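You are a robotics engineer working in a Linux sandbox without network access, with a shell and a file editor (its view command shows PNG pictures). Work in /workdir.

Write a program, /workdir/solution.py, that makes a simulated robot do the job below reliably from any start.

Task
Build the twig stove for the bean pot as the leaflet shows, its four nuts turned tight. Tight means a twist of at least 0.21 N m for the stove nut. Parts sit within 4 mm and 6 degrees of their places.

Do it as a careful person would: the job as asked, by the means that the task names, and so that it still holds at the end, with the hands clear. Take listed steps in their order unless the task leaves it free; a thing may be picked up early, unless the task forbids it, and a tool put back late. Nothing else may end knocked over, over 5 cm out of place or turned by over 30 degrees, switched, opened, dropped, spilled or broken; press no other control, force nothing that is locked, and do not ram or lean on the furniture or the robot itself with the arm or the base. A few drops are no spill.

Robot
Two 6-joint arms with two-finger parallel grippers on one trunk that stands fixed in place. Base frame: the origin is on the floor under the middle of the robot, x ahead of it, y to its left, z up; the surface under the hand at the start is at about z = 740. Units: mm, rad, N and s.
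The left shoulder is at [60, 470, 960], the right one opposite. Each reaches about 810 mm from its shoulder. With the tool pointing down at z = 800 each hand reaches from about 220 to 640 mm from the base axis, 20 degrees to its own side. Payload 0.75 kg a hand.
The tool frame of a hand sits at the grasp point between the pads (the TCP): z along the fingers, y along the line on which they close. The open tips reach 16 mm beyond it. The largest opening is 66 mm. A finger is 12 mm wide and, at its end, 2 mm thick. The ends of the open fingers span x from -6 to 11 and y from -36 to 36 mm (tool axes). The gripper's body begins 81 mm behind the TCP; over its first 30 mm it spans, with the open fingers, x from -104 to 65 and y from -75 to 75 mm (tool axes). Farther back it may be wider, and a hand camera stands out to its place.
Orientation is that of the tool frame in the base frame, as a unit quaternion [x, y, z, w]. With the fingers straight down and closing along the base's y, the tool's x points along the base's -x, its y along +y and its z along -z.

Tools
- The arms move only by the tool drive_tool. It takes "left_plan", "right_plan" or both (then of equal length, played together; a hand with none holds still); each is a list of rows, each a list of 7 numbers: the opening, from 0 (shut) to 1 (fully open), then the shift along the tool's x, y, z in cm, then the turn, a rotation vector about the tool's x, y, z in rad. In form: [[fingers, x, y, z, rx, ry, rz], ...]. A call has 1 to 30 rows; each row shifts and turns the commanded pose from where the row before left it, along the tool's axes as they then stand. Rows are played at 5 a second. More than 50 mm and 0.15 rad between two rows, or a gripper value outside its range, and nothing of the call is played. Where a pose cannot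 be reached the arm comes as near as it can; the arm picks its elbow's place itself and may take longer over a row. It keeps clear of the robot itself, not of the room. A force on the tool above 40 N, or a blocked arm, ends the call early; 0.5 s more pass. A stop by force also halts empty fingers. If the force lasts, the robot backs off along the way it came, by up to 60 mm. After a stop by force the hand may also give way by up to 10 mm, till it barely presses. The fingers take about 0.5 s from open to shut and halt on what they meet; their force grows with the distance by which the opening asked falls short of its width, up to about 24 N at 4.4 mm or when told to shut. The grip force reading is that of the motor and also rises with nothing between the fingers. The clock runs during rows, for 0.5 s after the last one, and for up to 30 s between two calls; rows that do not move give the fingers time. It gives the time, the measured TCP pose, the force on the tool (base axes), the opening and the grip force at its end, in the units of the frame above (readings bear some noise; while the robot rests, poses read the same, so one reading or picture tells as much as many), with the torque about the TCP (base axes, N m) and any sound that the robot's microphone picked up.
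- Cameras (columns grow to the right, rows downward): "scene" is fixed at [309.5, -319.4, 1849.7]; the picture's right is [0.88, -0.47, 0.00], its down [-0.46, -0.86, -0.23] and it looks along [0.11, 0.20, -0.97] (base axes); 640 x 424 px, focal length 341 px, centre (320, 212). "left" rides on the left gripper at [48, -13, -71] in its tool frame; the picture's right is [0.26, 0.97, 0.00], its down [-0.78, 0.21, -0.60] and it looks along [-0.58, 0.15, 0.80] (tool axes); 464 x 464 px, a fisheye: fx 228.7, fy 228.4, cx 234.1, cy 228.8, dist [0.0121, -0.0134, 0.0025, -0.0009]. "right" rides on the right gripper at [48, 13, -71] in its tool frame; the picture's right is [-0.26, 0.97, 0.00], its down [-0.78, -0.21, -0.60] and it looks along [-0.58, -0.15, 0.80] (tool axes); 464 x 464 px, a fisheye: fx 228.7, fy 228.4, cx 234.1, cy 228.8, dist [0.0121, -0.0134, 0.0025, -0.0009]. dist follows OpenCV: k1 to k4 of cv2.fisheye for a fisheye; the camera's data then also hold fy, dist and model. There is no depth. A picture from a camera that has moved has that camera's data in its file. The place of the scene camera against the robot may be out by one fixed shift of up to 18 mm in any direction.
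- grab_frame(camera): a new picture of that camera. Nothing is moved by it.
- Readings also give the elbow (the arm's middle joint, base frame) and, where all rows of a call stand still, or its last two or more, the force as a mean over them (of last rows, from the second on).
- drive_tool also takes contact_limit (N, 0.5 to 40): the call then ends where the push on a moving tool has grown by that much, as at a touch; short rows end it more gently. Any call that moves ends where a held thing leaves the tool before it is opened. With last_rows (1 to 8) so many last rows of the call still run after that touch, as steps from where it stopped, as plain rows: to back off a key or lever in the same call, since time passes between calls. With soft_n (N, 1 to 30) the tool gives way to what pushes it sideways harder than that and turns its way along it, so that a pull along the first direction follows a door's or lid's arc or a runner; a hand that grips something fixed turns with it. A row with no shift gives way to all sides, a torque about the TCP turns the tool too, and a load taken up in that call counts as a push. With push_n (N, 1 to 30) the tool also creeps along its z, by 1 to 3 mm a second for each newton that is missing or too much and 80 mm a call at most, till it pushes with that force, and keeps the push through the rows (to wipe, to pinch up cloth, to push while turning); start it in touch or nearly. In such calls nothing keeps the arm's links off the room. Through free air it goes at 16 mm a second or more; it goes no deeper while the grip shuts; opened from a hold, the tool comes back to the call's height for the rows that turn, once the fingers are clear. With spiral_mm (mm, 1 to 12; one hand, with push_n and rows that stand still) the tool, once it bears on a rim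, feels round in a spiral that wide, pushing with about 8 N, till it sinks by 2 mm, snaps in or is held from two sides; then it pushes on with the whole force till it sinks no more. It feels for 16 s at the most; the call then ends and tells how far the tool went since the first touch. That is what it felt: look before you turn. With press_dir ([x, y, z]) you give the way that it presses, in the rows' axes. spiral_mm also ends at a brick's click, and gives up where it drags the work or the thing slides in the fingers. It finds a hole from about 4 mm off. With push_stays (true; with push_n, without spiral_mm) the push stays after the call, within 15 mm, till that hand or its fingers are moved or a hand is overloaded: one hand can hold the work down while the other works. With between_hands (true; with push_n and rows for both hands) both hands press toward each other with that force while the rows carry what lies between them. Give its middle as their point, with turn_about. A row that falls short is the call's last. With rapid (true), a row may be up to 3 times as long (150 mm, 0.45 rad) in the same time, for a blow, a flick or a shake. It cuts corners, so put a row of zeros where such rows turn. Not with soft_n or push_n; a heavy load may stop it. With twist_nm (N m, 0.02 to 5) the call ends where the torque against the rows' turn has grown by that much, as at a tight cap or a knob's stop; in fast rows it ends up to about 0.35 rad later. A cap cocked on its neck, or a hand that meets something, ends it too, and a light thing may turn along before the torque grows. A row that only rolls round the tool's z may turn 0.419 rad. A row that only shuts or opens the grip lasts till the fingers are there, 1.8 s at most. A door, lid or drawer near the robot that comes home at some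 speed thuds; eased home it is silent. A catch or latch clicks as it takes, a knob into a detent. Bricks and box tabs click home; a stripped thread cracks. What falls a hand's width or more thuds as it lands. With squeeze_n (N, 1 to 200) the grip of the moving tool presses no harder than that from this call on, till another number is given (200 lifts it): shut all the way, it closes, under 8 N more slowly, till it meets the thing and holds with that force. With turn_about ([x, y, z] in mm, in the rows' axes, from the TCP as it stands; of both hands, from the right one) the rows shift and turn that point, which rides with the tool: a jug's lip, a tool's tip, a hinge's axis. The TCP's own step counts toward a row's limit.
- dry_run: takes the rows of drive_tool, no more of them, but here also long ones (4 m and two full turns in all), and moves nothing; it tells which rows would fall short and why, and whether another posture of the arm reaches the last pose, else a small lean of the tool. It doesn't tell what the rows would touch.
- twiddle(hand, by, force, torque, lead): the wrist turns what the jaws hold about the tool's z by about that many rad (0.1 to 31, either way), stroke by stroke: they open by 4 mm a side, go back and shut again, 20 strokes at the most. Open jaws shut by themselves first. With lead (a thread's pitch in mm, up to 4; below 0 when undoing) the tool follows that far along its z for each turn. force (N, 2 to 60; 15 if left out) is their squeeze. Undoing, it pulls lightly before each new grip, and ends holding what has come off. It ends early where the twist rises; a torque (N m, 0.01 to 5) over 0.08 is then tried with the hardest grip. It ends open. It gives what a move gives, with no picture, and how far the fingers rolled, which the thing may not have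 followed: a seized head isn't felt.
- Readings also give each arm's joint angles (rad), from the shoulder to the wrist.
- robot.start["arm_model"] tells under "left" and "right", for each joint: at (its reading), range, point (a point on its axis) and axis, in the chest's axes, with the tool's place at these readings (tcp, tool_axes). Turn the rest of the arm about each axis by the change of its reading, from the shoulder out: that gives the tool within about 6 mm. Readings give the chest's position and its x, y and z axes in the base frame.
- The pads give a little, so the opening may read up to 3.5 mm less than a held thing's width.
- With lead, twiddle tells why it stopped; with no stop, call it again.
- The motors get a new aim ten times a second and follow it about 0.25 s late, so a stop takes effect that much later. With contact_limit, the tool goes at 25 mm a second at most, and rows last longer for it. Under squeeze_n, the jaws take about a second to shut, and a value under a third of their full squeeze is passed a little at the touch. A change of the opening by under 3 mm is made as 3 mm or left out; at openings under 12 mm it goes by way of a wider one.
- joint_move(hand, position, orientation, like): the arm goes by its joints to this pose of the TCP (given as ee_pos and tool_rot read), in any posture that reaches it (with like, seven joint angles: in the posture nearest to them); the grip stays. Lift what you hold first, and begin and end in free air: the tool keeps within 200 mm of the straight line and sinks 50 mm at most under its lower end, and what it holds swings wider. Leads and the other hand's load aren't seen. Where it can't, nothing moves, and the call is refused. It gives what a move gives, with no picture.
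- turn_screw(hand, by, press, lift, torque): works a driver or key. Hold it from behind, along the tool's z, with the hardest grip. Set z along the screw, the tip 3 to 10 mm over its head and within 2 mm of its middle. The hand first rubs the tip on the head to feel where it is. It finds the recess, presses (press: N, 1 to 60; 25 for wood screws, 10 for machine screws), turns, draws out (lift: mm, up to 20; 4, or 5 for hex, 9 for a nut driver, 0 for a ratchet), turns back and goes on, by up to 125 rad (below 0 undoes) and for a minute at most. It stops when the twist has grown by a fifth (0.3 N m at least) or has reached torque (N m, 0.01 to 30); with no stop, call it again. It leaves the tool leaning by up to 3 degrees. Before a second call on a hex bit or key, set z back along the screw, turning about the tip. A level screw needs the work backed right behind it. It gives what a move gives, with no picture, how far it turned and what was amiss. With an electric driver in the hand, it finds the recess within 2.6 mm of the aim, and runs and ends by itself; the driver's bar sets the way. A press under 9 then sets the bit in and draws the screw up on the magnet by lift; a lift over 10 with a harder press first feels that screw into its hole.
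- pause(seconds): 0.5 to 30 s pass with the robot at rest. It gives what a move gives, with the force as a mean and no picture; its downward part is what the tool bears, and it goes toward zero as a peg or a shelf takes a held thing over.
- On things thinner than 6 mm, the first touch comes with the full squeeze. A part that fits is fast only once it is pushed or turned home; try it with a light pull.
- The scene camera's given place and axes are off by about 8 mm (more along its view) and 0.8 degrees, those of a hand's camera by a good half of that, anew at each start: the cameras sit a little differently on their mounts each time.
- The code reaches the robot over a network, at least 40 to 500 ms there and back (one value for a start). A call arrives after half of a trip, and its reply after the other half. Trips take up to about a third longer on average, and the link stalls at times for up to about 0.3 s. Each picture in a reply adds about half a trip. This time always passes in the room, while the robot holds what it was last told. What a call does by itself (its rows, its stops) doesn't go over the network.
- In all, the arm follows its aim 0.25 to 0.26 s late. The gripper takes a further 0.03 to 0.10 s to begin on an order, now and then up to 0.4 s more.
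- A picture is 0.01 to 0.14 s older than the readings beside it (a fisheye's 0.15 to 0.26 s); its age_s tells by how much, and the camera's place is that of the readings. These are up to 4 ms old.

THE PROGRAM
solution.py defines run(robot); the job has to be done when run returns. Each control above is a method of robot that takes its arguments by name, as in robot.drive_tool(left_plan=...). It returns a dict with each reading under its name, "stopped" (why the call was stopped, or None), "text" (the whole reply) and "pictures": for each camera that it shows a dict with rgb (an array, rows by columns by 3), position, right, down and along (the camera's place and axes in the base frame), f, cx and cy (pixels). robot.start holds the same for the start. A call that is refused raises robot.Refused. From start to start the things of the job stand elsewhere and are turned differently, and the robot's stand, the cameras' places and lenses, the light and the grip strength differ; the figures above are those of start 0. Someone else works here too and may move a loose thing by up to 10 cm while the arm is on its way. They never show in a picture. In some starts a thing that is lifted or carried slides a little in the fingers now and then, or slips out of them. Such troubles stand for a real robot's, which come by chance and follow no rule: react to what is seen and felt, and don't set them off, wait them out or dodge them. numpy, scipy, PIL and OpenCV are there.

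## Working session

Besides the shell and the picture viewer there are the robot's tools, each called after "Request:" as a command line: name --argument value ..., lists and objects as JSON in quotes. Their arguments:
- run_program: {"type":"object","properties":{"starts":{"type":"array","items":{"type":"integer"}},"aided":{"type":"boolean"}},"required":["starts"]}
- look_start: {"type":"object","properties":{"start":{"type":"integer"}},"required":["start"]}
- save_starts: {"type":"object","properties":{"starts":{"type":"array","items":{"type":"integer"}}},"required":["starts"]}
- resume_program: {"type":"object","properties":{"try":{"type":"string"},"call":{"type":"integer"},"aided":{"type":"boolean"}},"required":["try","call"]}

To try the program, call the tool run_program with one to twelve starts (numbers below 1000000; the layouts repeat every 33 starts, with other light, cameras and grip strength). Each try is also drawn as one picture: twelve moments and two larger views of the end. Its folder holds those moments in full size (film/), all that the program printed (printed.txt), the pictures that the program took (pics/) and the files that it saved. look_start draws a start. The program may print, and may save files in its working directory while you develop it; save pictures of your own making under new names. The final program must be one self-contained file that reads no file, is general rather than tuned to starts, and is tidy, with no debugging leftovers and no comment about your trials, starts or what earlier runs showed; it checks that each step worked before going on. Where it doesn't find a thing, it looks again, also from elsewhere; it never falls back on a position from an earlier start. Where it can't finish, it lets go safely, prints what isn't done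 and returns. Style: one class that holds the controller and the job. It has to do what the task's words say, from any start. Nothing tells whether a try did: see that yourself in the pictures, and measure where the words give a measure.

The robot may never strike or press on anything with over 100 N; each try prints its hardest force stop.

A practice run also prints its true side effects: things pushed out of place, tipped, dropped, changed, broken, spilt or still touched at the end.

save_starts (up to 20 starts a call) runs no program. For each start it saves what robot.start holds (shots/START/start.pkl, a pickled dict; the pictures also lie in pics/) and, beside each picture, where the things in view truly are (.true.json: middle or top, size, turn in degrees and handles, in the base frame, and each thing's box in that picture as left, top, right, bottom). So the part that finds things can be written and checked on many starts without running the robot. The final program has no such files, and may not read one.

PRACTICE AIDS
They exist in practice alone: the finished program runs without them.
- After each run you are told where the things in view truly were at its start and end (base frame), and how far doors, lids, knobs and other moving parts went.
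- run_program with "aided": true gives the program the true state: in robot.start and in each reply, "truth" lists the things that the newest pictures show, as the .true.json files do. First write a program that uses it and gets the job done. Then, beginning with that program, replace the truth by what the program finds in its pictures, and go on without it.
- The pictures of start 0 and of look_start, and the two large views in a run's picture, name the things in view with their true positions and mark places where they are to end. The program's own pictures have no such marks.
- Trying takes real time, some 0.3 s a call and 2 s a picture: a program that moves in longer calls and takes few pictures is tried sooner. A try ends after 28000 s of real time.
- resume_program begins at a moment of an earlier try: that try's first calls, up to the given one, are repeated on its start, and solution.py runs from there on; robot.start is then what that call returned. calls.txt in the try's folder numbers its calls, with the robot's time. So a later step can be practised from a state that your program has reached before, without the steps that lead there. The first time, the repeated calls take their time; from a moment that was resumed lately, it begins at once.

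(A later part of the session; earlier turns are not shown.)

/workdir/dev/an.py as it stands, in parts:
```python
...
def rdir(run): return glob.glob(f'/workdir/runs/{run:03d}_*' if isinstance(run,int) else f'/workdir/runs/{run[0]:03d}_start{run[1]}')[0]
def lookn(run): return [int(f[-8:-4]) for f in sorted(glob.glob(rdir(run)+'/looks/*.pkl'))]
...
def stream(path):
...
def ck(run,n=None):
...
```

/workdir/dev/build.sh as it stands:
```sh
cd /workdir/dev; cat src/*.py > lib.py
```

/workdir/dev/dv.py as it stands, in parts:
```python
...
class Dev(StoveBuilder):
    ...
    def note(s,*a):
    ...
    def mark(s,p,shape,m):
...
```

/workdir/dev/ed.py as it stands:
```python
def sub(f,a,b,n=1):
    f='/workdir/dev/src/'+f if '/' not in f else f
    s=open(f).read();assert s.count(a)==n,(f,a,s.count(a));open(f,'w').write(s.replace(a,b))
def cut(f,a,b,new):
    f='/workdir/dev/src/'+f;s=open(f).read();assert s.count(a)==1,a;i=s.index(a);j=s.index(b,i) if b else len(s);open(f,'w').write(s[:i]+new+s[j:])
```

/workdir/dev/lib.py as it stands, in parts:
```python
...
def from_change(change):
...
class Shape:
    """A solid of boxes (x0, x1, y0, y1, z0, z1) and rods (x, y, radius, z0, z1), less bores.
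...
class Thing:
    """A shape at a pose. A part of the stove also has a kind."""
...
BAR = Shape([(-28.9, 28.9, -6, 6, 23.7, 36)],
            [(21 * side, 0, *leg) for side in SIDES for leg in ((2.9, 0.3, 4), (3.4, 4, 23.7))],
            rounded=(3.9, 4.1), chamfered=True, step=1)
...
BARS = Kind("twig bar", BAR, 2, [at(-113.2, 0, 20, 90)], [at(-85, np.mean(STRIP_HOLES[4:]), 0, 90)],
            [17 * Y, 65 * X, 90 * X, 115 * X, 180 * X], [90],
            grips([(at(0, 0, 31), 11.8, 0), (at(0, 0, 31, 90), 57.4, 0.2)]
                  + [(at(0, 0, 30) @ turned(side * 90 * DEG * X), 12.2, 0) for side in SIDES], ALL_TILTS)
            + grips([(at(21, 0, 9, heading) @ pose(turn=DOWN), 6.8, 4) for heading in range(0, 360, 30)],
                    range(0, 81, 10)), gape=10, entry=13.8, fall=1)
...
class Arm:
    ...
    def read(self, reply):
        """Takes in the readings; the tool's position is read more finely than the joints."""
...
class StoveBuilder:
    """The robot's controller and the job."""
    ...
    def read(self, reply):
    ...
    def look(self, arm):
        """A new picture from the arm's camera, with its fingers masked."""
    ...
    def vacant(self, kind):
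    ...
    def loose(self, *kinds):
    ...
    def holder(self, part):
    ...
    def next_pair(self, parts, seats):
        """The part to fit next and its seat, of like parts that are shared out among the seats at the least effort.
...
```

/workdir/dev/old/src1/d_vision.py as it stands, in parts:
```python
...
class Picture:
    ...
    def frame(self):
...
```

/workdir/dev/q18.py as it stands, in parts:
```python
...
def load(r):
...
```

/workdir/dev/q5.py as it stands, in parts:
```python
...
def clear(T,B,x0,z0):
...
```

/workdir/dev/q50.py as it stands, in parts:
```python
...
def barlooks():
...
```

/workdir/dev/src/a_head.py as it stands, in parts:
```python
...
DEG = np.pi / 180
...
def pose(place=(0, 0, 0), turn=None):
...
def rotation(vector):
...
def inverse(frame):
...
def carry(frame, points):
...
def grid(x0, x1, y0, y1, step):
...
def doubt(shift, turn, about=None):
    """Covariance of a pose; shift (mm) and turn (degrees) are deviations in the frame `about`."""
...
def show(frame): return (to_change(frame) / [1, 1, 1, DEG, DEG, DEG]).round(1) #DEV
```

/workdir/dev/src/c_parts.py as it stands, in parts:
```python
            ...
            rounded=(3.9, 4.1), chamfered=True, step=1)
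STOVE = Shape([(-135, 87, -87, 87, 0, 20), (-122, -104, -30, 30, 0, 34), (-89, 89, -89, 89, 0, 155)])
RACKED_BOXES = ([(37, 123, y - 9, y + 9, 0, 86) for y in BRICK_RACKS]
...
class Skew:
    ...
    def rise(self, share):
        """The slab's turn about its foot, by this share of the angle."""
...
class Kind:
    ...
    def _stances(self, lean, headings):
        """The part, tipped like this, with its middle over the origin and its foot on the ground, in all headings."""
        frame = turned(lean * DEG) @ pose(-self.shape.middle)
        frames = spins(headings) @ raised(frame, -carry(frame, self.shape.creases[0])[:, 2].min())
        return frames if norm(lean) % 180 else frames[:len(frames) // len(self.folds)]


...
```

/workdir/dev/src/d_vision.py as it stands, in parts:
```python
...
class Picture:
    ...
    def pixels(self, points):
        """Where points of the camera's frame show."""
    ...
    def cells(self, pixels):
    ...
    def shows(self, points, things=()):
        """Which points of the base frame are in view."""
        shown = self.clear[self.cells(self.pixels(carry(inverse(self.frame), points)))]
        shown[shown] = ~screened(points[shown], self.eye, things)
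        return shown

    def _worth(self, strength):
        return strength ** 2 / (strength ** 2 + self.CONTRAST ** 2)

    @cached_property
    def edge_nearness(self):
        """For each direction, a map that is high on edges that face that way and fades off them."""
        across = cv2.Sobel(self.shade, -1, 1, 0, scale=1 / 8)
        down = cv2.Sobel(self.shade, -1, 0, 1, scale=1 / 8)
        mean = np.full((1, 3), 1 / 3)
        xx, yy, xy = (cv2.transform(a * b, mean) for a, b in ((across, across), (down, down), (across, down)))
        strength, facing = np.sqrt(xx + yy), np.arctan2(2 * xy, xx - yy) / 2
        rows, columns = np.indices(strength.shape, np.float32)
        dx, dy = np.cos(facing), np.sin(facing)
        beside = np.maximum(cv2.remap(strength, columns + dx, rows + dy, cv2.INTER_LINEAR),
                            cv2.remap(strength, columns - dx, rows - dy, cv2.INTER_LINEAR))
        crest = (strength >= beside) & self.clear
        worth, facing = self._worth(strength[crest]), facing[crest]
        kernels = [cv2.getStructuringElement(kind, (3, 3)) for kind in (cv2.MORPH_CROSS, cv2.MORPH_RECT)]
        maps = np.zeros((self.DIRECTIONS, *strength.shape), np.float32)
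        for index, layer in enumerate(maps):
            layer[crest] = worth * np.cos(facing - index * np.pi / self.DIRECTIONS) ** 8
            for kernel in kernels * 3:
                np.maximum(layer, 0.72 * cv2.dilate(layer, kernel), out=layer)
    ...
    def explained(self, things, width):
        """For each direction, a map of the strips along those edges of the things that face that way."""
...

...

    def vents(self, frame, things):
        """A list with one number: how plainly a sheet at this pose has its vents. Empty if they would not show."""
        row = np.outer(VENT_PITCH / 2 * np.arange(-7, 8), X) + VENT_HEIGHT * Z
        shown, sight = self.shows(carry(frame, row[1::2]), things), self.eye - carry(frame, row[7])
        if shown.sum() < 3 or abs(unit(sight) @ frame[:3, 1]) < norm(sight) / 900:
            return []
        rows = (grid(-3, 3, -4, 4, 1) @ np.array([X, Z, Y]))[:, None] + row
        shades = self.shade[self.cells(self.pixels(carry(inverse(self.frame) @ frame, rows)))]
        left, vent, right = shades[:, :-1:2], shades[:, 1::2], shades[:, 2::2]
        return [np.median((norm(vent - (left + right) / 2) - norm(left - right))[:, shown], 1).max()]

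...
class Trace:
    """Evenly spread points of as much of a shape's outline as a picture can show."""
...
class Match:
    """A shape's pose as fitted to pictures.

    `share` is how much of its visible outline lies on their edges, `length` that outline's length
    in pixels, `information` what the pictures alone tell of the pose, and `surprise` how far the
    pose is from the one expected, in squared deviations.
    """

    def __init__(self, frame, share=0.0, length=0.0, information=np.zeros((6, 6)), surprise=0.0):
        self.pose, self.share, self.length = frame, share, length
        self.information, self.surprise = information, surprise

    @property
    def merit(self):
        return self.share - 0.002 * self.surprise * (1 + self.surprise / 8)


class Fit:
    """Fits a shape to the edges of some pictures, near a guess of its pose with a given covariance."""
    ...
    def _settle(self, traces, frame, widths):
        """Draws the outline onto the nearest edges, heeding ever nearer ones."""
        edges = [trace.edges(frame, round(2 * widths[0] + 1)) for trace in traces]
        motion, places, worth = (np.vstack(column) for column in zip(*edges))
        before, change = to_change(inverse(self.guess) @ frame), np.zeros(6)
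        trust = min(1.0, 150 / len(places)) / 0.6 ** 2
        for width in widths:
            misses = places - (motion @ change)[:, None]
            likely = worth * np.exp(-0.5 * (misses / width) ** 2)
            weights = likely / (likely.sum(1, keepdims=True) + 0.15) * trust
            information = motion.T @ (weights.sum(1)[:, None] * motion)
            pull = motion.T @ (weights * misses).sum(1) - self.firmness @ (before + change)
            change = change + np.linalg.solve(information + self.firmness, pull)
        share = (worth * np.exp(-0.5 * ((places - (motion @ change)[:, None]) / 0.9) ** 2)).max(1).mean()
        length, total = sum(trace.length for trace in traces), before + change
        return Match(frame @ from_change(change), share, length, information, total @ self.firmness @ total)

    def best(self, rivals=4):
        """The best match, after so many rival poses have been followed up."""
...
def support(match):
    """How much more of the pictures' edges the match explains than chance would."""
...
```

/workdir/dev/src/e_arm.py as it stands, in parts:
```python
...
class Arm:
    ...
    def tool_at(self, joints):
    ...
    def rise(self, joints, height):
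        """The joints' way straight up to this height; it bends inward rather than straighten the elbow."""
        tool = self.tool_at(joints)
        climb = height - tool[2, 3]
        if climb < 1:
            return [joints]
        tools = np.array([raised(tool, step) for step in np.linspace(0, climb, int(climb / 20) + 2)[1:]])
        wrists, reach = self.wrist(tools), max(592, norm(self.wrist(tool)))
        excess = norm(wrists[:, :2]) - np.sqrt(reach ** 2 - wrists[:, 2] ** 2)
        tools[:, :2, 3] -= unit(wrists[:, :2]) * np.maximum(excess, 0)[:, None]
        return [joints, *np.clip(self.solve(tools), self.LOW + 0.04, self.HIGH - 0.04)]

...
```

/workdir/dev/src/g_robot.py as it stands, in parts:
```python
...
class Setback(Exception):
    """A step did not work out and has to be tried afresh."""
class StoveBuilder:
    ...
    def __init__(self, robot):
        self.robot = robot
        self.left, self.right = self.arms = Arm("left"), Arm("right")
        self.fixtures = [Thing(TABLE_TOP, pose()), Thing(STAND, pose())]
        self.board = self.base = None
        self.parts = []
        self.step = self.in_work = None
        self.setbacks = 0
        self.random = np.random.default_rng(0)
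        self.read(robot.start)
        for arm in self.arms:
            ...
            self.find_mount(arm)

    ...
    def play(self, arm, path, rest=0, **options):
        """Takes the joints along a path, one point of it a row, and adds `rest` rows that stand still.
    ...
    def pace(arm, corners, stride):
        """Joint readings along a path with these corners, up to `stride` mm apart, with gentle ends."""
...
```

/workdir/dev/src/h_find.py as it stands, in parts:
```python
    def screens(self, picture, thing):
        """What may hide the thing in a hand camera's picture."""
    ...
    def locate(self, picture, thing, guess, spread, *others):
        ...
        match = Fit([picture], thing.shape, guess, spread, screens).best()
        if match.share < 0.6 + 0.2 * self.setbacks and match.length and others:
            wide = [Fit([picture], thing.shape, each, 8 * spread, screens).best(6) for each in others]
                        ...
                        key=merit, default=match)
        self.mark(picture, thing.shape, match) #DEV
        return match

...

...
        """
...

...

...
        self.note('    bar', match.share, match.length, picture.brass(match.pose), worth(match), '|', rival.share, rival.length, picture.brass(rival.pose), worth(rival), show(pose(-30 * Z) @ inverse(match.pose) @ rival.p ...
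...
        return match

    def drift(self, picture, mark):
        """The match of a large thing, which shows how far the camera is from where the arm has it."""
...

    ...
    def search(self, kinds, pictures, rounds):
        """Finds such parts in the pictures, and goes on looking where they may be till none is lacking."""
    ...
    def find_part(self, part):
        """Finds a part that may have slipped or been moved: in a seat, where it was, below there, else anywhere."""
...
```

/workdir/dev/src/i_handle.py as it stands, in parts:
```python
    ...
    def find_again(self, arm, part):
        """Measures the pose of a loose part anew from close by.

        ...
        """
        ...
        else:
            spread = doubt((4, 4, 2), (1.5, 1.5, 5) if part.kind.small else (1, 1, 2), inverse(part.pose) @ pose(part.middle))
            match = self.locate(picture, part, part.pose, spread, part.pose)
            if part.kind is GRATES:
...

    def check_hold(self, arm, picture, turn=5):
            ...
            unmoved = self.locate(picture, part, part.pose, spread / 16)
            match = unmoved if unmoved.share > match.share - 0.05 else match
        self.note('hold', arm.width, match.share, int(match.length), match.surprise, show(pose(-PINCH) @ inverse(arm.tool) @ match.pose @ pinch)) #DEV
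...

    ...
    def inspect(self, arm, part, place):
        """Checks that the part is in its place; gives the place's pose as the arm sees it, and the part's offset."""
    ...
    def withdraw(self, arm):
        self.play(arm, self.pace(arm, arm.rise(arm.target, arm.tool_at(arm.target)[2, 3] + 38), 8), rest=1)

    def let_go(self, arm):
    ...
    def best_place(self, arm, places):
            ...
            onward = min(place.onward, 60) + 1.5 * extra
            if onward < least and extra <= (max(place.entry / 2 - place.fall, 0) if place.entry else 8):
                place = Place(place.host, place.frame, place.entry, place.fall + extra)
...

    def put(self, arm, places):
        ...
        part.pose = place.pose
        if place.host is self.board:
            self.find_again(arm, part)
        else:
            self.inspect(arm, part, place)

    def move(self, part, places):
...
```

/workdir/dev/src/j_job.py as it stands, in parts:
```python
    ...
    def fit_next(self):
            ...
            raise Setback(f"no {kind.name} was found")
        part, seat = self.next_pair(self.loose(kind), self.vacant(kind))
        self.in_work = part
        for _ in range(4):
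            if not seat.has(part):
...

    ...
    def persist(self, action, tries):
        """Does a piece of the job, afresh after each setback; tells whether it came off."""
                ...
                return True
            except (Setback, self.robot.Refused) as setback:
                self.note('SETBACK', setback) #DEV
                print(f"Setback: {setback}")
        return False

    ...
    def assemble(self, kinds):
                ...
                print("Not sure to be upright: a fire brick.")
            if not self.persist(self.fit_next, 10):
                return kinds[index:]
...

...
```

```bash
cd /workdir/dev; cat > /tmp/e.py <<'E'
from ed import sub, cut
sub('d_vision.py','''    def vents(self, frame, things):''','''    def brass(self, frame):
        """How much of a twig bar at this pose would lie where the picture is yellower than wood."""
        yellow = self.shade[..., 1] - self.shade[..., 2]
        body = np.vstack([grid(-22, 23, -3.5, 4, 3.5) + height * Z for height in (26.5, 33.5)])
        seen = yellow[self.cells(self.pixels(carry(inverse(self.frame) @ frame, body)))]
        return np.clip((seen - np.percentile(yellow[self.clear], 85)) / 0.08 - 0.3, 0, 1).mean()

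    def vents(self, frame, things):''')
sub('h_find.py','''    def drift(self, picture, mark):''','''    def locate_bar(self, picture, bar, guess, spread):
        """Matches the twig bar near a guess; or farther off, and rolled about its length, if it fits clearly better.

        Where its legs are hidden it shows as two lines only, so its colour counts, and how much outline is explained.
        """
        def fit(roll, scale):
            rolled = guess @ pose(30 * Z, rotation(X * roll * DEG)) @ pose(-30 * Z)
            return Fit([picture], BAR, rolled, scale * spread, self.screens(picture, bar)).best()

        def worth(match):
            return support(match) * (0.2 + picture.brass(match.pose))

        match = fit(0, 1)
        rival = max((fit(roll, scale) for roll in range(-90, 91, 15) for scale in (1, 8)), key=worth)
        self.note('    bar', match.share, match.length, picture.brass(match.pose), worth(match), '|', rival.share, rival.length, picture.brass(rival.pose), worth(rival), show(pose(-30 * Z) @ inverse(match.pose) @ rival.pose @ pose(30 * Z))) #DEV
        match = rival if worth(rival) > 1.35 * worth(match) else match
        self.mark(picture, BAR, match) #DEV
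        return match

    def drift(self, picture, mark):''')
E
python - < /tmp/e.py; sh build.sh; grep -n "^def grid" -A4 src/a_head.py; grep -n "^def doubt" -A10 src/a_head.py
cat > q52.py <<'E'
from q50 import *
import time
from multiprocessing import Pool
def one(a):
    r,n,k,t=a
    p=look(r,n);ms=[x for x in stream(rdir(r)+'/marks.pkl') if x[0]==n]
    b=StoveBuilder.__new__(StoveBuilder);out=[]
    b.note=lambda *a:out.append(a);b.mark=lambda *a:None;b.screens=lambda *a:[]
    g=p.frame@ms[0][2];t0=time.time()
    sp=doubt((4,4,2),(1.5,1.5,5),inverse(g)@pose(carry(g,BAR.middle))) if k=='agai' else doubt((0.4,2.5,2.5),(3,0.7,0.7),pose(31*Z))
    m=b.locate_bar(p,None,g,sp);o=out[0]
    return r,n,k,p.arm.width,o[1:5],o[6:10],o[10],inverse(p.frame)@m.pose,ms[0][2],time.time()-t0
if __name__=='__main__':
    L=[a for a in barlooks() if a[2]=='agai' or float(a[3].split()[0])>50]
    with Pool(os.cpu_count()) as P: R=P.map(one,L)
    pickle.dump(R,open('/tmp/q52.pkl','wb'))
    print(len(R),'time',np.mean([x[-1] for x in R]))
    for r,n,k,w,a,b,d,*_ in R:
        if b[3]>1.25*a[3]: print(r,n,k,np.round(a,2),np.round(b,2),'x%.2f'%(b[3]/max(a[3],1)),d[1:4])
E
timeout 560 python q52.py
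```

```text
93:def grid(x0, x1, y0, y1, step):
94-    return np.array([(x, y, 0) for x in np.arange(x0, x1 + 1, step) for y in np.arange(y0, y1 + 1, step)], float)
95-
96-
97-def between(start, end, shares):
119:def doubt(shift, turn, about=None):
120-    """Covariance of a pose; shift (mm) and turn (degrees) are deviations in the frame `about`."""
121-    spread = np.diag(np.r_[np.ones(3) * shift, np.ones(3) * turn * DEG] ** 2)
122-    return spread if about is None else adjoint(about) @ spread @ adjoint(about).T
123-def show(frame): return (to_change(frame) / [1, 1, 1, DEG, DEG, DEG]).round(1) #DEV
124-
308 time 1.1040565456662859
(50, 34) 920 hold [  0.6  510.52   1.   163.94] [  0.66 762.93   1.   305.12] x1.86 [ 0.9 -0.7  8.9]
(50, 35) 1162 agai [  0.64 432.     1.   162.19] [  0.71 464.56   1.   210.14] x1.30 [ 7.3 -3.3 14.4]
(50, 35) 1243 agai [  0.6  370.     0.97 117.51] [  0.73 390.     0.98 185.58] x1.58 [-0.3  0.1 85.6]
(50, 35) 1275 hold [  0.63 424.15   1.   150.07] [  0.66 623.73   1.   243.4 ] x1.62 [-5.5 -4.8 26.1]
(50, 44) 829 hold [  0.7  471.64   1.   211.13] [  0.7  613.97   1.   271.01] x1.28 [0.1 0.1 0.8]
(52, 42) 1324 hold [  0.89 279.46   1.   189.03] [  0.85 413.46   1.   258.4 ] x1.37 [ 0.1  1.1 -0.9]
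(52, 42) 1327 hold [  0.86 277.01   1.   176.11] [  0.61 754.34   1.   253.78] x1.44 [-0.4 -2.4 89.3]
(53, 67) 910 agai [  0.69 450.05   0.97 188.65] [  0.67 595.29   1.   244.48] x1.30 [  7.4  -1.6 -28.3]
(53, 67) 981 hold [  0.66 472.51   1.   188.54] [  0.88 407.85   1.   269.64] x1.43 [ 3.4  0.2 91.3]
(53, 70) 917 hold [  0.64 391.22   1.   145.96] [  0.63 581.5    1.   212.61] x1.46 [ 8.5  4.3 27.9]
(53, 70) 921 hold [  0.76 440.14   1.   227.67] [  0.71 649.57   1.   299.81] x1.32 [-5.6 -3.3 17.4]
(53, 70) 945 hold [  0.64 355.13   1.   133.93] [  0.71 424.48   1.   193.91] x1.45 [ 5.8  4.8 16.3]
(53, 70) 985 hold [  0.79 244.6    0.67  98.94] [  0.56 618.68   0.69 128.92] x1.30 [-0.1 -2.1 91.5]
(53, 70) 988 agai [  0.6  320.     0.11  27.52] [  0.69 318.     0.9  127.17] x4.62 [54.9 -5.9  7.5]
(53, 70) 990 agai [  0.47 258.     0.09  10.45] [  0.48 305.19   0.12  14.35] x1.37 [ -2.9  20.7 -12.4]
(53, 90) 997 hold [  0.63 417.92   0.75 118.19] [  0.88 269.52   1.   175.9 ] x1.49 [ 6.8 -7.5 68.3]
(53, 94) 1166 hold [  0.71 255.75   1.   115.64] [  0.76 335.75   0.83 149.57] x1.29 [-0.7 13.7 18.4]
(53, 94) 1172 hold [  0.84 264.66   1.   161.75] [  0.59 652.34   1.   203.5 ] x1.26 [-1.6 -1.3 77. ]
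(55, 103) 872 agai [  0.84 250.     1.   154.34] [  0.84 332.     1.   204.96] x1.33 [-0.5 -8.5 -2.1]
(55, 113) 815 hold [  0.65 432.53   0.93 158.37] [  0.65 706.34   1.   272.17] x1.72 [  5.5  -6.7 -35.4]
(55, 117) 883 agai [  0.29 291.68   0.    -2.54] [  0.61 326.     0.51  63.94] x63.94 [ 18.2 -15.7 -62.9]
(55, 117) 914 agai [  0.56 492.02   1.   138.04] [  0.67 445.06   1.   182.99] x1.33 [  3.2   0.6 -85.6]
(55, 117) 932 hold [  0.64 539.55   1.   200.5 ] [  0.64 730.95   1.   272.44] x1.36 [  5.6  -1.3 -14.5]
(55, 117) 943 agai [  0.66 432.     1.   170.1 ] [  0.71 467.73   1.   214.99] x1.26 [4.4 1.  4.9]
(55, 117) 978 hold [  0.69 408.91   0.86 156.83] [  0.92 403.65   1.   284.05] x1.81 [ -2.8  -5.6 -52.3]
(58, 107) 801 agai [  0.67 190.     0.73  60.05] [  0.7  274.     0.85 106.43] x1.77 [  5.7 -27.4  64.7]
(58, 107) 831 agai [  0.33 382.1    0.1    0.36] [  0.62 276.33   0.54  59.45] x59.45 [  0.6 -16.9  32.9]
(58, 107) 840 agai [  0.35 460.66   0.     2.29] [  0.72 338.     0.    26.18] x11.46 [-12.2 -33.6 -44.9]
(58, 107) 971 agai [  0.32 305.78   0.    -0.81] [  0.41 283.55   0.     4.75] x4.75 [ 0.4 -6.1 -5.5]
(58, 107) 1009 agai [  0.2  504.13   0.   -13.17] [  0.45 396.36   0.     9.21] x9.21 [ 21.3 -20.7 -46.9]
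(58, 107) 1065 agai [  0.37 359.26   0.02   3.39] [  0.62 420.99   0.04  30.26] x8.92 [  2.8   0.5 -27.9]
(58, 107) 1075 agai [  0.46 262.     0.     6.66] [  0.52 250.17   0.     9.74] x1.46 [ 0.9 13.2 -6.8]
(58, 107) 1211 agai [  0.39 362.     0.     4.59] [  0.73 376.     0.    29.89] x6.51 [ 16.1  -6.3 -43. ]
(58, 108) 1083 hold [  0.94 242.95   0.87 157.3 ] [  0.94 353.54   0.87 231.95] x1.47 [  1.2   9.4 -15.9]
(58, 111) 740 agai [  0.65 460.75   1.   177.42] [  0.66 683.32   0.96 264.28] x1.49 [ 5.9  0.1 10.8]
(58, 111) 786 hold [  0.69 501.15   1.   219.43] [  0.92 386.     1.   275.56] x1.26 [  3.5   0.2 -92.9]
(63, 102) 890 hold [  0.78 380.6    0.85 179.55] [  0.7  626.99   1.   279.92] x1.56 [ 12.8 -16.2 -45. ]
(63, 102) 901 hold [  0.68 387.81   0.74 127.93] [  0.88 263.2    1.   173.02] x1.35 [-2.2 -2.1 43.9]
(63, 123) 915 agai [  0.75 270.21   1.   136.94] [  0.86 340.     1.   216.58] x1.58 [ -1.8 -10.8  -2.7]
(63, 124) 950 agai [  0.83 262.     1.   156.97] [  0.87 344.     1.   224.43] x1.43 [-0.6 -2.2 -5.1]
(63, 124) 977 agai [  0.82 250.     0.24  53.29] [  0.86 366.     0.28  94.56] x1.77 [ 0.5  5.6 -2.6]
(63, 124) 980 agai [  0.78 272.     0.24  53.97] [  0.79 277.18   0.36  71.17] x1.32 [  0.3   4.4 -18.7]
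(63, 124) 1005 hold [  0.89 256.11   1.   170.79] [  0.86 401.17   0.96 247.89] x1.45 [  0.5   6.8 -15.7]
(63, 124) 1015 hold [  0.84 253.02   0.95 148.94] [  0.76 386.62   1.   201.69] x1.35 [ -3.4 -19.   45.5]
(63, 124) 1020 hold [  0.77 254.47   0.96 131.08] [  0.77 389.63   1.   205.56] x1.57 [ -3.6 -19.1  45.8]
(63, 124) 1027 hold [  0.87 250.65   0.6  107.84] [  0.62 618.81   0.69 158.14] x1.47 [-0.8  1.8 77.1]
(63, 124) 1032 hold [  0.88 251.68   0.7  124.2 ] [  0.79 415.64   0.7  170.96] x1.38 [ -3.8 -18.   51.3]
(63, 124) 1039 hold [  0.85 252.56   0.52  93.72] [  0.75 417.21   0.56 133.38] x1.42 [ -3.1 -15.2  55.6]
(63, 124) 1042 hold [  0.83 250.75   0.82 126.29] [  0.74 416.02   0.83 177.86] x1.41 [ -3.1 -15.3  56.2]
(63, 124) 1050 hold [  0.86 253.89   0.61 108.23] [  0.75 419.29   0.64 148.44] x1.37 [ -2.9 -15.   58.6]
(63, 124) 1055 hold [  0.84 254.31   0.65 111.8 ] [  0.73 429.39   0.69 150.67] x1.35 [ -2.7 -14.5  60.1]
(63, 124) 1069 hold [  0.86 253.6    0.79 132.29] [  0.63 672.94   0.71 183.17] x1.38 [ -0.7 -13.6  87.3]
(63, 124) 1075 hold [  0.87 250.16   0.79 133.47] [  0.73 434.91   0.81 176.68] x1.32 [ -2.6 -13.9  62.5]
(63, 124) 1090 hold [  0.72 250.46   0.99 114.9 ] [  0.69 430.17   1.   186.18] x1.62 [ -2.5 -14.2  63.8]
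(63, 124) 1092 hold [  0.82 249.98   0.99 144.46] [  0.78 435.25   1.   235.45] x1.63 [ -2.5 -14.2  63.9]
(63, 124) 1103 agai [  0.75 262.     1.   131.06] [  0.76 344.     1.   177.56] x1.35 [-1.1 -3.3 -7.5]
(63, 124) 1106 agai [  0.74 256.     1.   125.45] [  0.79 348.     1.   192.69] x1.54 [ 0.2  1.2 -1.4]
(63, 124) 1112 hold [  0.81 368.45   1.   211.5 ] [  0.71 672.17   1.   308.37] x1.46 [-0.3 -1.2 89.9]
(63, 124) 1116 hold [  0.66 337.23   0.96 129.45] [  0.69 452.06   0.95 187.  ] x1.44 [-0.5 -0.5 95.6]
(63, 124) 1131 hold [  0.63 332.53   0.81  99.84] [  0.72 434.36   0.84 177.78] x1.78 [ -1.9  -2.4 101.7]
(63, 124) 1133 hold [  0.65 311.88   0.77  97.43] [  0.73 436.92   0.82 176.68] x1.81 [ -2.3  -3.6 106.1]
(63, 124) 1140 hold [  0.64 319.02   0.78  96.92] [  0.69 432.67   0.81 157.48] x1.62 [ -2.1  -3.2 105. ]
(63, 124) 1145 hold [  0.61 337.73   0.79  92.76] [  0.69 435.14   0.82 162.52] x1.75 [ -2.   -2.6 100.5]
(63, 124) 1148 agai [  0.54 286.     0.98  72.29] [  0.79 344.     1.   190.17] x2.63 [ -4.6  -9.6 -14.1]
(63, 124) 1157 hold [  0.58 286.32   1.    85.99] [  0.72 453.44   1.   210.84] x2.45 [-0.9 -1.7 89.6]
(63, 124) 1164 hold [  0.87 273.51   0.36  83.62] [  0.91 399.39   0.36 130.66] x1.56 [-0.2  0.2 -2.5]
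(63, 127) 1092 hold [  0.83 253.87   1.   151.8 ] [  0.86 384.28   1.   246.06] x1.62 [-0.6  1.5 -8.6]
(63, 74) 783 agai [  0.39 506.66   0.     5.6 ] [  0.46 505.61   0.    12.81] x2.29 [-10.    3.2  15.5]
(63, 74) 830 agai [  0.7  318.02   0.82 121.45] [  0.78 451.42   0.91 223.53] x1.84 [  3.1   0.1 -24.3]
(63, 74) 834 agai [  0.63 467.49   1.   170.49] [  0.72 457.03   1.   213.54] x1.25 [  3.3   1.6 -14.6]
(63, 74) 842 hold [  0.7  484.9    1.   216.19] [  0.88 418.49   1.   274.3 ] x1.27 [ -1.5  -3.3 -64.1]
(63, 74) 860 hold [  0.5  493.29   0.96  98.32] [  0.82 423.54   1.   246.57] x2.51 [ -2.1   1.  -70.3]
```

```bash
cd /workdir/dev; cat > q53.py <<'E'
from q50 import *
import time
from multiprocessing import Pool
LEGS=Shape(rods=[(21*s,0,3.4,2,23.7) for s in SIDES],rounded=(0,25),step=1)
BODY=Shape([(-28.9,28.9,-6,6,23.7,36)])
def one(a):
    r,n,k,t=a
    p=look(r,n);ms=[x for x in stream(rdir(r)+'/marks.pkl') if x[0]==n]
    g=p.frame@ms[0][2];o=[]
    for roll in range(-120,121,10):
        f=g@pose(30*Z,rotation(X*roll*DEG))@pose(-30*Z)
        m=Fit([p],LEGS,f,doubt((0.5,2,2),(4,1,1),pose(30*Z)),[Thing(BODY,f)]).best()
        o.append((roll,m.share,m.length,(m.share-0.45)*m.length))
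    return r,n,k,np.array(o),p.brass(g)
if __name__=='__main__':
    L=[a for a in barlooks() if a[2]=='hold' and float(a[3].split()[0])>50]
    with Pool(os.cpu_count()) as P: R=P.map(one,L)
    pickle.dump(R,open('/tmp/q53.pkl','wb'))
    for r,n,k,o,br in R:
        near=o[abs(o[:,0])<=10];far=o[abs(o[:,0])>20];a=near[near[:,3].argmax()];b=far[far[:,3].argmax()]
        if b[3]>max(a[3],0)+8 or br<.6 or r==(63,124): print(r,n,'brass %.2f'%br,np.round(a,2),np.round(b,2))
E
timeout 560 python q53.py
```

```text
(63, 124) 955 brass 1.00 [-10.   0.   0.  -0.] [-120.    0.    0.   -0.]
(63, 124) 961 brass 1.00 [-10.   0.   0.  -0.] [-120.    0.    0.   -0.]
(63, 124) 963 brass 1.00 [-10.   0.   0.  -0.] [-120.    0.    0.   -0.]
(63, 124) 970 brass 1.00 [-10.   0.   0.  -0.] [-120.    0.    0.   -0.]
(63, 124) 974 brass 1.00 [-10.   0.   0.  -0.] [-120.    0.    0.   -0.]
(63, 124) 985 brass 0.07 [-10.   0.   0.  -0.] [-120.    0.    0.   -0.]
(63, 124) 989 brass 0.83 [-10.   0.   0.  -0.] [-120.    0.    0.   -0.]
(63, 124) 1005 brass 1.00 [-10.   0.   0.  -0.] [-120.    0.    0.   -0.]
(63, 124) 1008 brass 0.98 [-10.   0.   0.  -0.] [-120.    0.    0.   -0.]
(63, 124) 1015 brass 0.95 [-10.   0.   0.  -0.] [-120.    0.    0.   -0.]
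(63, 124) 1020 brass 0.96 [-10.   0.   0.  -0.] [-120.    0.    0.   -0.]
(63, 124) 1027 brass 0.60 [-10.   0.   0.  -0.] [-120.    0.    0.   -0.]
(63, 124) 1032 brass 0.70 [-10.   0.   0.  -0.] [-120.    0.    0.   -0.]
(63, 124) 1039 brass 0.52 [-10.   0.   0.  -0.] [-120.    0.    0.   -0.]
(63, 124) 1042 brass 0.81 [-10.   0.   0.  -0.] [-120.    0.    0.   -0.]
(63, 124) 1050 brass 0.61 [-10.   0.   0.  -0.] [-120.    0.    0.   -0.]
(63, 124) 1055 brass 0.65 [-10.   0.   0.  -0.] [-120.    0.    0.   -0.]
(63, 124) 1060 brass 0.96 [-10.   0.   0.  -0.] [-120.    0.    0.   -0.]
(63, 124) 1069 brass 0.79 [-10.   0.   0.  -0.] [-120.    0.    0.   -0.]
(63, 124) 1075 brass 0.79 [-10.   0.   0.  -0.] [-120.    0.    0.   -0.]
(63, 124) 1090 brass 0.99 [-10.   0.   0.  -0.] [-120.    0.    0.   -0.]
(63, 124) 1092 brass 0.99 [-10.   0.   0.  -0.] [-120.    0.    0.   -0.]
(63, 124) 1100 brass 0.65 [-10.   0.   0.  -0.] [-120.    0.    0.   -0.]
(63, 124) 1112 brass 1.00 [-10.   0.   0.  -0.] [-120.    0.    0.   -0.]
(63, 124) 1116 brass 0.96 [-10.   0.   0.  -0.] [-120.    0.    0.   -0.]
(63, 124) 1131 brass 0.81 [-10.   0.   0.  -0.] [-120.    0.    0.   -0.]
(63, 124) 1133 brass 0.80 [-10.   0.   0.  -0.] [-120.    0.    0.   -0.]
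(63, 124) 1140 brass 0.78 [-10.   0.   0.  -0.] [-120.    0.    0.   -0.]
(63, 124) 1145 brass 0.79 [-10.   0.   0.  -0.] [-120.    0.    0.   -0.]
(63, 124) 1157 brass 1.00 [-10.   0.   0.  -0.] [-120.    0.    0.   -0.]
(63, 124) 1161 brass 0.91 [-10.   0.   0.  -0.] [-120.    0.    0.   -0.]
(63, 124) 1164 brass 0.36 [-10.   0.   0.  -0.] [-120.    0.    0.   -0.]
(63, 124) 1179 brass 0.15 [-10.   0.   0.  -0.] [-120.    0.    0.   -0.]
```

```bash
cd /workdir/dev; sed -i 's/,rounded=(0,25)/,rounded=(23.5,24)/; s/(21\*s,0,3.4,2,23.7)/(21*s,0,3.4,1,23.7)/' q53.py; timeout 560 python q53.py | awk '{print}' | cut -c1-110 > /tmp/o.txt; grep -vc "(63, 124)" /tmp/o.txt; python - <<'E'
import pickle,numpy as np
np.set_printoptions(precision=2,suppress=True,linewidth=200)
R=pickle.load(open('/tmp/q53.pkl','rb'))
for r,n,k,o,br in R:
    o=o.copy();o[:,3]=(o[:,1]-0.55)*o[:,2]
    near=o[abs(o[:,0])<=10];far=o[abs(o[:,0])>20];a=near[near[:,3].argmax()];b=far[far[:,3].argmax()]
    if b[3]>max(a[3],0)+8: print(r,n,'%.2f'%br,a,b)
print(len(R))
E
```

```text
10
(55, 110) 1002 1.00 [  0.     0.56 211.95   2.73] [ 30.     0.62 291.51  21.79]
(55, 110) 1005 1.00 [ 10.     0.57 224.32   4.41] [ 40.     0.64 286.33  26.29]
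(58, 111) 788 1.00 [ 10.     0.58 257.72   6.53] [ 30.     0.6  309.24  14.79]
(63, 124) 1100 0.65 [-10.   0.   0.  -0.] [ 80.     0.66 199.27  22.29]
(63, 124) 1112 1.00 [-10.   0.   0.  -0.] [110.     0.73 249.45  45.91]
(63, 124) 1131 0.81 [-10.   0.   0.  -0.] [ 90.     0.65 257.27  24.55]
(63, 124) 1133 0.80 [-10.   0.   0.  -0.] [110.     0.66 250.57  26.76]
(63, 124) 1140 0.78 [10.    0.5  50.   -2.27] [110.     0.64 249.76  22.36]
(63, 124) 1145 0.79 [-10.     0.51  36.    -1.49] [100.     0.67 248.    30.29]
(63, 124) 1157 1.00 [-10.   0.   0.  -0.] [100.     0.72 240.47  40.12]
229
```

```bash
cd /workdir/dev; cat > /tmp/e.py <<'E'
from ed import sub, cut
cut('h_find.py','    def locate_bar(self','    def drift(self','')
cut('d_vision.py','    def brass(self, frame):','    def vents(self','''    def brass(self, frame, things=()):
        """How much of what shows of a twig bar at this pose would lie where the picture is yellower than wood."""
        yellow = self.shade[..., 1] - self.shade[..., 2]
        body = carry(frame, np.vstack([grid(-21, 21, -3.5, 3.5, 3.5) + height * Z for height in (26.5, 33.5)]))
        seen = yellow[self.cells(self.pixels(carry(inverse(self.frame), body[self.shows(body, things)])))]
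        wood = np.percentile(yellow[::4, ::4][self.clear[::4, ::4]], 85)
        return np.clip((seen - wood) / 0.08 - 0.3, 0, 1).sum() / max(len(seen), 1)

''')
E
python - < /tmp/e.py; sh build.sh; cat > q54.py <<'E'
from q50 import *
v=[]
for d in sorted(glob.glob('/workdir/runs/0[56]*_start*')):
    r=tuple(map(int,d.split('/')[-1].split('_start')))
    try: L=open(d+'/log.txt').read()
    except Exception: continue
    m=re.search(r'\[(\d+) \d+\] CHECKPOINT searched',L)
    s=''
    if m:
        c=ck(r,int(m[1]));bar=[p for p in c['parts'] if p.kind is BARS]
        if bar:
            oth=[p for p in c['parts']+[c['base'],c['board']] if p is not bar[0]]
            for n in lookn(r):
                if n<=int(m[1]):
                    p=look(r,n,c['arms']);t=Trace(p,BAR,bar[0].pose,oth,900)
                    if t.length>90: s+=' %.1f'%p.brass(bar[0].pose,oth)
    for m in re.finditer(r'\[(\d+) \d+\] \* seated twig bar',L):
        n=int(m[1]);p=look(r,n);T=[x for x in stream(d+'/marks.pkl') if x[0]==n][-1][2];s+=' | seated %.2f'%p.brass(p.frame@T)
    if s: print(r,s)
o=[]
for r,n,k,t in barlooks():
    if r in((63,124),(53,70),(58,107)): continue
    p=look(r,n);ms=[x for x in stream(rdir(r)+'/marks.pkl') if x[0]==n];b=p.brass(p.frame@ms[0][2])
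    if b<.65: print('low',r,n,k,round(b,2),round(ms[0][3],2))
E
timeout 560 python q54.py
```

```text
(50, 34)  1.0 0.8 0.9 1.0 1.0 1.0 1.0 | seated 0.80
(50, 35)  1.0 1.0 1.0 1.0 1.0 1.0 | seated 0.82
(50, 37)  0.2 0.0 0.8 0.9 0.4 0.0 0.5 0.2 0.1 0.6 0.6 0.8 0.9
(50, 42)  0.3 0.0 1.0 1.0 1.0 1.0
(50, 44)  1.0 1.0 1.0 | seated 0.83
(50, 61)  1.0 1.0 0.2 1.0 1.0
(51, 37)  0.2 0.0 0.7 0.9 0.4 0.0 0.6 0.2 0.1 1.0
(51, 39)  1.0 1.0 1.0 1.0 1.0 1.0 1.0
(51, 42)  0.2 0.1 1.0 1.0 1.0 1.0
(51, 43)  1.0 1.0 1.0 1.0 1.0 1.0
(51, 55)  0.9 1.0 1.0 1.0 1.0 1.0 1.0
(51, 61)  1.0 1.0 0.2 1.0 1.0
(52, 37)  0.2 0.0 0.7 0.3 0.0 0.6 0.3 1.0
(52, 42)  0.3 0.0 1.0 1.0 1.0 1.0 | seated 1.00
(52, 43)  1.0 1.0 1.0 1.0 1.0 1.0 | seated 0.63
(52, 55)  1.0 1.0 1.0 1.0 1.0 1.0 1.0
(52, 57)  0.9 1.0 1.0 1.0 1.0 1.0 1.0 1.0 1.0
(52, 61)  1.0 1.0 0.2 1.0 1.0
(53, 67)  0.6 0.9 0.8 0.7 0.2 0.3 1.0 1.0 1.0 1.0 1.0 0.2 | seated 1.00
(53, 70)  0.7 0.3 1.0 1.0 1.0 0.3 1.0 1.0 1.0 1.0 1.0 1.0
(53, 72)  1.0 1.0 1.0 1.0 1.0 1.0 | seated 0.82
(53, 88)  1.0 0.9 0.9 1.0 1.0 1.0 1.0 1.0 1.0 | seated 1.00
(53, 90)  1.0 1.0 1.0 1.0 1.0 1.0 1.0 | seated 1.00
(53, 94)  1.0 1.0 0.1 1.0 1.0 1.0 | seated 1.00
(55, 101)  1.0 1.0 1.0 1.0 1.0 1.0
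(55, 103)  0.6 0.3 1.0 1.0 1.0 1.0 0.2 1.0 1.0 1.0 1.0 | seated 1.00
(55, 106)  1.0 1.0 1.0 1.0 1.0 0.9 1.0
(55, 110)  1.0 1.0 1.0 1.0 1.0 | seated 0.88
(55, 113)  1.0 1.0 1.0 1.0 1.0 1.0 1.0 1.0 1.0 | seated 0.82
(55, 117)  1.0 1.0 | seated 0.78
(58, 107)  1.0 1.0 1.0 1.0 1.0 1.0 0.9
(58, 108)  1.0 0.7 1.0 0.1 1.0 1.0 1.0 1.0 1.0 | seated 1.00
(58, 109)  1.0 1.0 1.0 1.0 0.8 1.0 1.0
(58, 111)  1.0 1.0 1.0 1.0 0.5 | seated 1.00
(58, 112)  1.0 1.0 1.0 1.0 1.0 | seated 1.00
(58, 114)  1.0 1.0 1.0 1.0 1.0 1.0 1.0 1.0
(58, 134)  1.0 1.0 1.0 1.0 1.0
(58, 139)  1.0 1.0 1.0 1.0 1.0 1.0 | seated 1.00
(59, 109)  1.0 1.0 1.0 1.0 0.9 1.0 1.0 1.0 1.0
(59, 112)  1.0 1.0 1.0
(59, 114)  1.0 1.0 1.0 1.0 1.0 1.0 1.0
(59, 134)  1.0 1.0 1.0 1.0 1.0
(63, 102)  0.8 1.0 1.0 1.0 1.0 0.4 1.0 | seated 0.78
(63, 115)  1.0 1.0 1.0 1.0 1.0 1.0
(63, 123)  1.0 1.0 1.0 1.0 1.0 1.0 1.0 | seated 1.00
(63, 124)  1.0 0.9 1.0 1.0 1.0 0.7 0.8 1.0 1.0
(63, 126)  0.0 1.0 1.0 1.0 1.0 1.0 1.0 0.5 0.7 | seated 0.88
(63, 127)  1.0 1.0 0.2 1.0 1.0 | seated 1.00
(63, 129)  1.0 1.0 1.0 | seated 1.00
(63, 74)  1.0 1.0 1.0 1.0 1.0 1.0 1.0 | seated 0.74
low (52, 42) 1318 agai 0.0 0.61
low (52, 43) 1069 agai 0.0 0.64
low (53, 67) 48 hold 0.54 0.58
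low (53, 67) 51 hold 0.57 0.57
low (53, 67) 56 hold 0.39 0.57
low (53, 67) 59 hold 0.38 0.58
low (53, 67) 65 hold 0.43 0.57
low (53, 67) 68 hold 0.35 0.6
low (53, 67) 73 hold 0.41 0.55
low (53, 67) 76 hold 0.35 0.6
low (53, 67) 80 hold 0.38 0.56
low (53, 67) 82 hold 0.36 0.59
low (53, 67) 86 hold 0.42 0.56
low (53, 67) 89 agai 0.35 0.68
low (53, 67) 928 agai 0.53 0.66
low (55, 117) 883 agai 0.0 0.23
low (55, 117) 893 agai 0.54 0.61
low (55, 117) 902 hold 0.48 0.62
low (63, 74) 783 agai 0.0 0.37
```

```bash
cd /workdir/dev; cat > /tmp/e.py <<'E'
from ed import sub, cut
cut('d_vision.py','    def brass(self, frame, things=()):','    def vents(self','''    @cached_property
    def brass(self):
        """A map that is high where the picture is yellower than wood."""
        yellow = self.shade[..., 1] - self.shade[..., 2]
        return np.clip((yellow - np.percentile(yellow[self.clear], 85)) / 0.08 - 0.3, 0, 1)

    def pallor(self, frame):
        """From 0 to 1, how much a twig bar at this pose would lack the colour of brass."""
        cells = self.cells(self.pixels(carry(inverse(self.frame) @ frame, BAR_CORE)))
        return max(1 - 2 * self.brass[cells].mean(), 0)

''')
sub('c_parts.py','''STOVE = Shape(''','''BAR_CORE = np.vstack([grid(-21, 21, -3.5, 3.5, 3.5) + height * Z for height in (26.5, 33.5)])
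STOVE = Shape(''')
sub('d_vision.py','''    pose is from the one expected, in squared deviations.
''','''    pose is from the one expected, in squared deviations. `demerit` is for a wrong colour.
''')
sub('d_vision.py','''        self.information, self.surprise = information, surprise
''','''        self.information, self.surprise, self.demerit = information, surprise, 0.0
''')
sub('d_vision.py','''return self.share - 0.002''','''return self.share - self.demerit - 0.002''')
sub('d_vision.py','''        return Match(frame @ from_change(change), share, length, information, total @ self.firmness @ total)
''','''        match = Match(frame @ from_change(change), share, length, information, total @ self.firmness @ total)
        if self.shape is BAR:
            match.demerit = 0.4 * min(trace.picture.pallor(match.pose) for trace in traces)
        return match
''')
cut('h_find.py','        if match.share < 0.6 + 0.2 * self.setbacks and','        self.mark(picture, thing.shape, match)','''        score = match.share - match.demerit
        if score < 0.6 + 0.2 * self.setbacks and match.length and others:
            wide = [Fit([picture], thing.shape, each, 8 * spread, screens).best(6) for each in others]
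            self.note('    wide', match.share, max(wide, key=merit).share, show(inverse(guess) @ max(wide, key=merit).pose)) #DEV
            better = [each for each in wide if each.share - each.demerit > score + 0.1]
            match = max((each for each in better if each.length > 0.6 * match.length), key=merit, default=match)
''')
sub('i_handle.py','''            spread = doubt((4, 4, 2), (1.5, 1.5, 5) if part.kind.small else (1, 1, 2), inverse(part.pose) @ pose(part.middle))
''','''            turn = (0.3, 0.3, 5) if part.kind is BARS else (1.5, 1.5, 5) if part.kind.small else (1, 1, 2)
            spread = doubt((4, 4, 2), turn, inverse(part.pose) @ pose(part.middle))
''')
sub('i_handle.py','''match = unmoved if unmoved.share > match.share - 0.05 else match''','''match = unmoved if unmoved.share - unmoved.demerit > match.share - match.demerit - 0.05 else match''')
sub('i_handle.py','''        if place.host is self.board:
            self.find_again(arm, part)
        else:
            self.inspect(arm, part, place)
''','''        if place.host is not self.board:
            self.inspect(arm, part, place)
        elif self.setbacks and part.kind.small:
            self.find_part(part)
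        else:
            self.find_again(arm, part)
        if part not in self.parts:
            raise Setback(f"the {part.kind.name} did not stay where it was put")
''')
sub('i_handle.py','''if onward < least and extra <= (max(place.entry / 2 - place.fall, 0) if place.entry else 8):''','''most = max(place.entry / 2 - place.fall, 0) if place.entry else 8 + 5 * min(self.setbacks, 5)
            if onward < least and extra <= most:''')
sub('i_handle.py','''        self.play(arm, self.pace(arm, arm.rise(arm.target, arm.tool_at(arm.target)[2, 3] + 38), 8), rest=1)
''','''        height = arm.tool_at(arm.target)[2, 3]
        if height < 1020:
            self.play(arm, self.pace(arm, arm.rise(arm.target, height + 38), 8), rest=1)
''')
sub('e_arm.py','np.sqrt(reach ** 2 - wrists[:, 2] ** 2)','np.sqrt(np.maximum(reach ** 2 - wrists[:, 2] ** 2, 0))')
sub('c_parts.py','frames[:len(frames) // len(self.folds)]','frames[:max(len(frames) // len(self.folds), 1)]')
sub('j_job.py','except (Setback, self.robot.Refused) as setback:','except (Setback, self.robot.Refused, ValueError, LookupError) as setback:')
sub('j_job.py',"""                self.note('SETBACK', setback) #DEV
""","""                self.note('SETBACK', setback, '' if isinstance(setback, Setback) else __import__('traceback').format_exc()) #DEV
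""")
sub('j_job.py','''        part, seat = self.next_pair(self.loose(kind), self.vacant(kind))
        self.in_work = part
''','''        if not (self.in_work in self.loose(kind) and self.holder(self.in_work)):
            self.in_work, self.seat = self.next_pair(self.loose(kind), self.vacant(kind))
        part, seat = self.in_work, self.seat
''')
sub('g_robot.py','self.step = self.in_work = None','self.step = self.in_work = self.seat = None')
sub('j_job.py','self.persist(self.fit_next, 10)','self.persist(self.fit_next, 14)')
E
python - < /tmp/e.py; sh build.sh; grep -n "CHECKPOINT\|SETBACK" ../runs/063_start115/log.txt | tail -22 | head -8;  W=130 sh l.sh 063:115 480 560 | grep -v "settle\|lower\|TEXT stops\|  wide" | head -60
```

```text
382:[293 556] CHECKPOINT hover
445:[325 587] CHECKPOINT fitted stove wall
463:[337 614] CHECKPOINT hover
517:[365 643] CHECKPOINT fitted stove wall
535:[377 674] CHECKPOINT hover
586:[404 701] CHECKPOINT fitted stove wall
604:[416 732] CHECKPOINT hover
659:[445 760] CHECKPOINT fitted stove front
480 l0 [398 -48 931] w14.7 F[  8 -11  -1] 
481 l30 [355 231 798] w44.8 F[ 0 -1  4] 
482 again stove nut 0.82 306.0 0.83 [ 0.5 -0.2 1.3 0.1 -0.9 0.3]
486 l1 [355 229 772] w26.2 F[-2  1  1] gripped 26.2 27 0.0 33.1
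487 l7 [355 227 789] w26.2 F[ 0  0 -6] 
488 hold 26.2 0.87 259 1.39 [-0.3 0.1 -0. 0. -0.6 -0.4] | put 0.0 8
489 l0 [356 227 790] w26.2 F[ 1  0 -6] 
490 l26 [364  22 922] w26.2 F[-7 11 -2] CHECKPOINT hover | joints [-0.98 0.73 0.91 0.01 1.51 -1.87]
491 hold 26.2 0.75 257 1.64 [-0.4 0.2 0.3 0.1 0.3 -0.4] | drift 0.75 1588.48 3.64 [-1.9 0.3 0.3 0.1 -0.2 0.7]
494 hold 26.2 0.73 259 0.44 [-0.4 0.3 0.4 0. 0.2 -0.4] | drift 0.71 1492.24 3.5 [-1.8 -0.1 0.4 -0.1 -0.2 0.6]
500 l29 [365  22 908] w25.9 F[ 3 -2  3] rubbed [-1.87 -0.58 -5.1 ] [ 2.7 -2.3 2.7]
501 hold 25.9 0.67 259 21.1 [-0.3 0.2 0.1 -0.1 -2. -0.4] | drift 0.71 1462.63 3.82 [-1.7 0.1 0.3 -0.1 -0.3 0.6] | in 0 15.17 1.99 
504 hold 25.9 0.73 257 0.49 [-0.3 0.1 0.2 -0.1 -2.4 -0.4] | drift 0.73 1474.21 3.62 [-2. 0.2 -0.5 0. -0.2 0.6]
510 l29 [361  20 909] w25.9 F[-5  8 -2] rubbed [ 2.2 1.67 -6.28] [-5.4 7.9 -1.8]
511 hold 25.9 0.75 261 2.9 [-0.3 0.2 0.1 -0.2 -3.2 -0.4] | drift 0.71 1387.06 3.43 [-2.1 0.6 0.5 -0.1 -0.2 0.6] | in 1 16.01 2.94 
513 hold 25.9 0.74 267 0.47 [-0.3 0.2 0.1 -0.3 -3.8 -0.4] | drift 0.74 1491.2 3.53 [-2. -0.3 0.5 -0.1 -0.2 0.6]
519 l29 [362  21 908] w25.9 F[ 3 -3  2] rubbed [ 0.98 0.69 -5.94] [ 2.6 -3.1 1.8]
520 hold 25.9 0.72 263 0.4 [-0.3 0.2 -0. -0.3 -3.9 -0.4] | drift 0.71 1394.69 3.85 [-2. -0.1 0.2 -0.2 -0.2 0.6] | in 2 16.07 1.34 
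524 hold 25.9 0.72 261 0.9 [-0.3 0.2 0. -0.5 -3.9 -0.4] | drift 0.74 1478.81 3.73 [-1.7 -0.4 1. -0.2 -0.2 0.6]
530 l29 [363  20 908] w25.9 F[ 2 -3  2] rubbed [ 0.49 1.8 -5.88] [ 2.4 -3. 2.3]
531 hold 25.9 0.73 255 1.31 [-0.3 0.2 0. -0.6 -4.4 -0.4] | drift 0.71 1422.09 3.14 [-1.8 0. 0.2 -0.2 -0.2 0.6] | in 3 15.96 2.5 [0
533 hold 25.9 0.72 267 0.3 [-0.2 0.2 -0.1 -0.6 -4.4 -0.4] | drift 0.73 1537.45 3.8 [-1.8 -0.2 0.4 -0.1 -0.2 0.6]
539 l29 [363  22 908] w25.9 F[-3  4 -1] rubbed [-0. 0.21 -6.11] [-3. 4.4 -0.9]
540 hold 25.9 0.73 261 0.09 [-0.2 0.2 -0.1 -0.7 -4.4 -0.4] | drift 0.72 1431.32 3.62 [-1.9 0.2 0.2 -0.1 -0.2 0.6] | in 4 16.11 0.8
541 l3 [364  19 912] w25.9 F[ 4 -6 -2] 
542 l9 [364  21 946] w25.9 F[ 2  0 -5] 
543 l0 [364  22 947] w25.9 F[ 2 -2 -5] 
544 l15 [354 461 962] w25.9 F[7 0 0] 
545 r0 [ 362 -446  968] w65.9 F[-2  0  0] 
546 r15 [ 395  -63 1053] w65.9 F[-6 -7 -3] 
547 drift 0.77 1482.66 1.28 [-0.8 2.1 -0.4 0.2 0.1 -0. ]
548 r0 [ 395  -63 1053] w65.9 F[-6 -8 -4] 
549 r13 [ 425 -136 1040] w65.9 F[9 6 1] 
550 drift 0.74 2108.76 1.95 [-2. -1.4 -0.4 -0.3 0. 0. ] | * base 0.65 3206.73 [-1.6 -0.6 -0. 0.1 -0.2 0.6] | put inf None | SETBAC
551 r3 [ 425 -136 1040] w65.9 F[6 3 0] 
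552 r9 [ 424 -137 1079] w65.9 F[ 2  2 -4] 
553 r0 [ 424 -137 1080] w65.9 F[ 1  2 -5] put inf None | SETBACK the stove nut can't be put down as it is held
554 r3 [ 424 -138 1081] w65.9 F[ 3  2 -3] 
555 r9 [ 424 -138 1117] w65.9 F[-7 -4 -5] 
556 r0 [ 424 -138 1118] w65.9 F[-8 -4 -5] put inf None | SETBACK the stove nut can't be put down as it is held
557 r3 [ 425 -138 1117] w65.9 F[-7 -3 -4] 
558 r9 [ 425 -139 1154] w65.9 F[-8 -4 -7] 
559 r0 [ 425 -139 1154] w65.9 F[-4 -3 -3] put inf None | SETBACK the stove nut can't be put down as it is held
560 r3 [ 425 -139 1154] w65.9 F[-6 -2 -5] 
```

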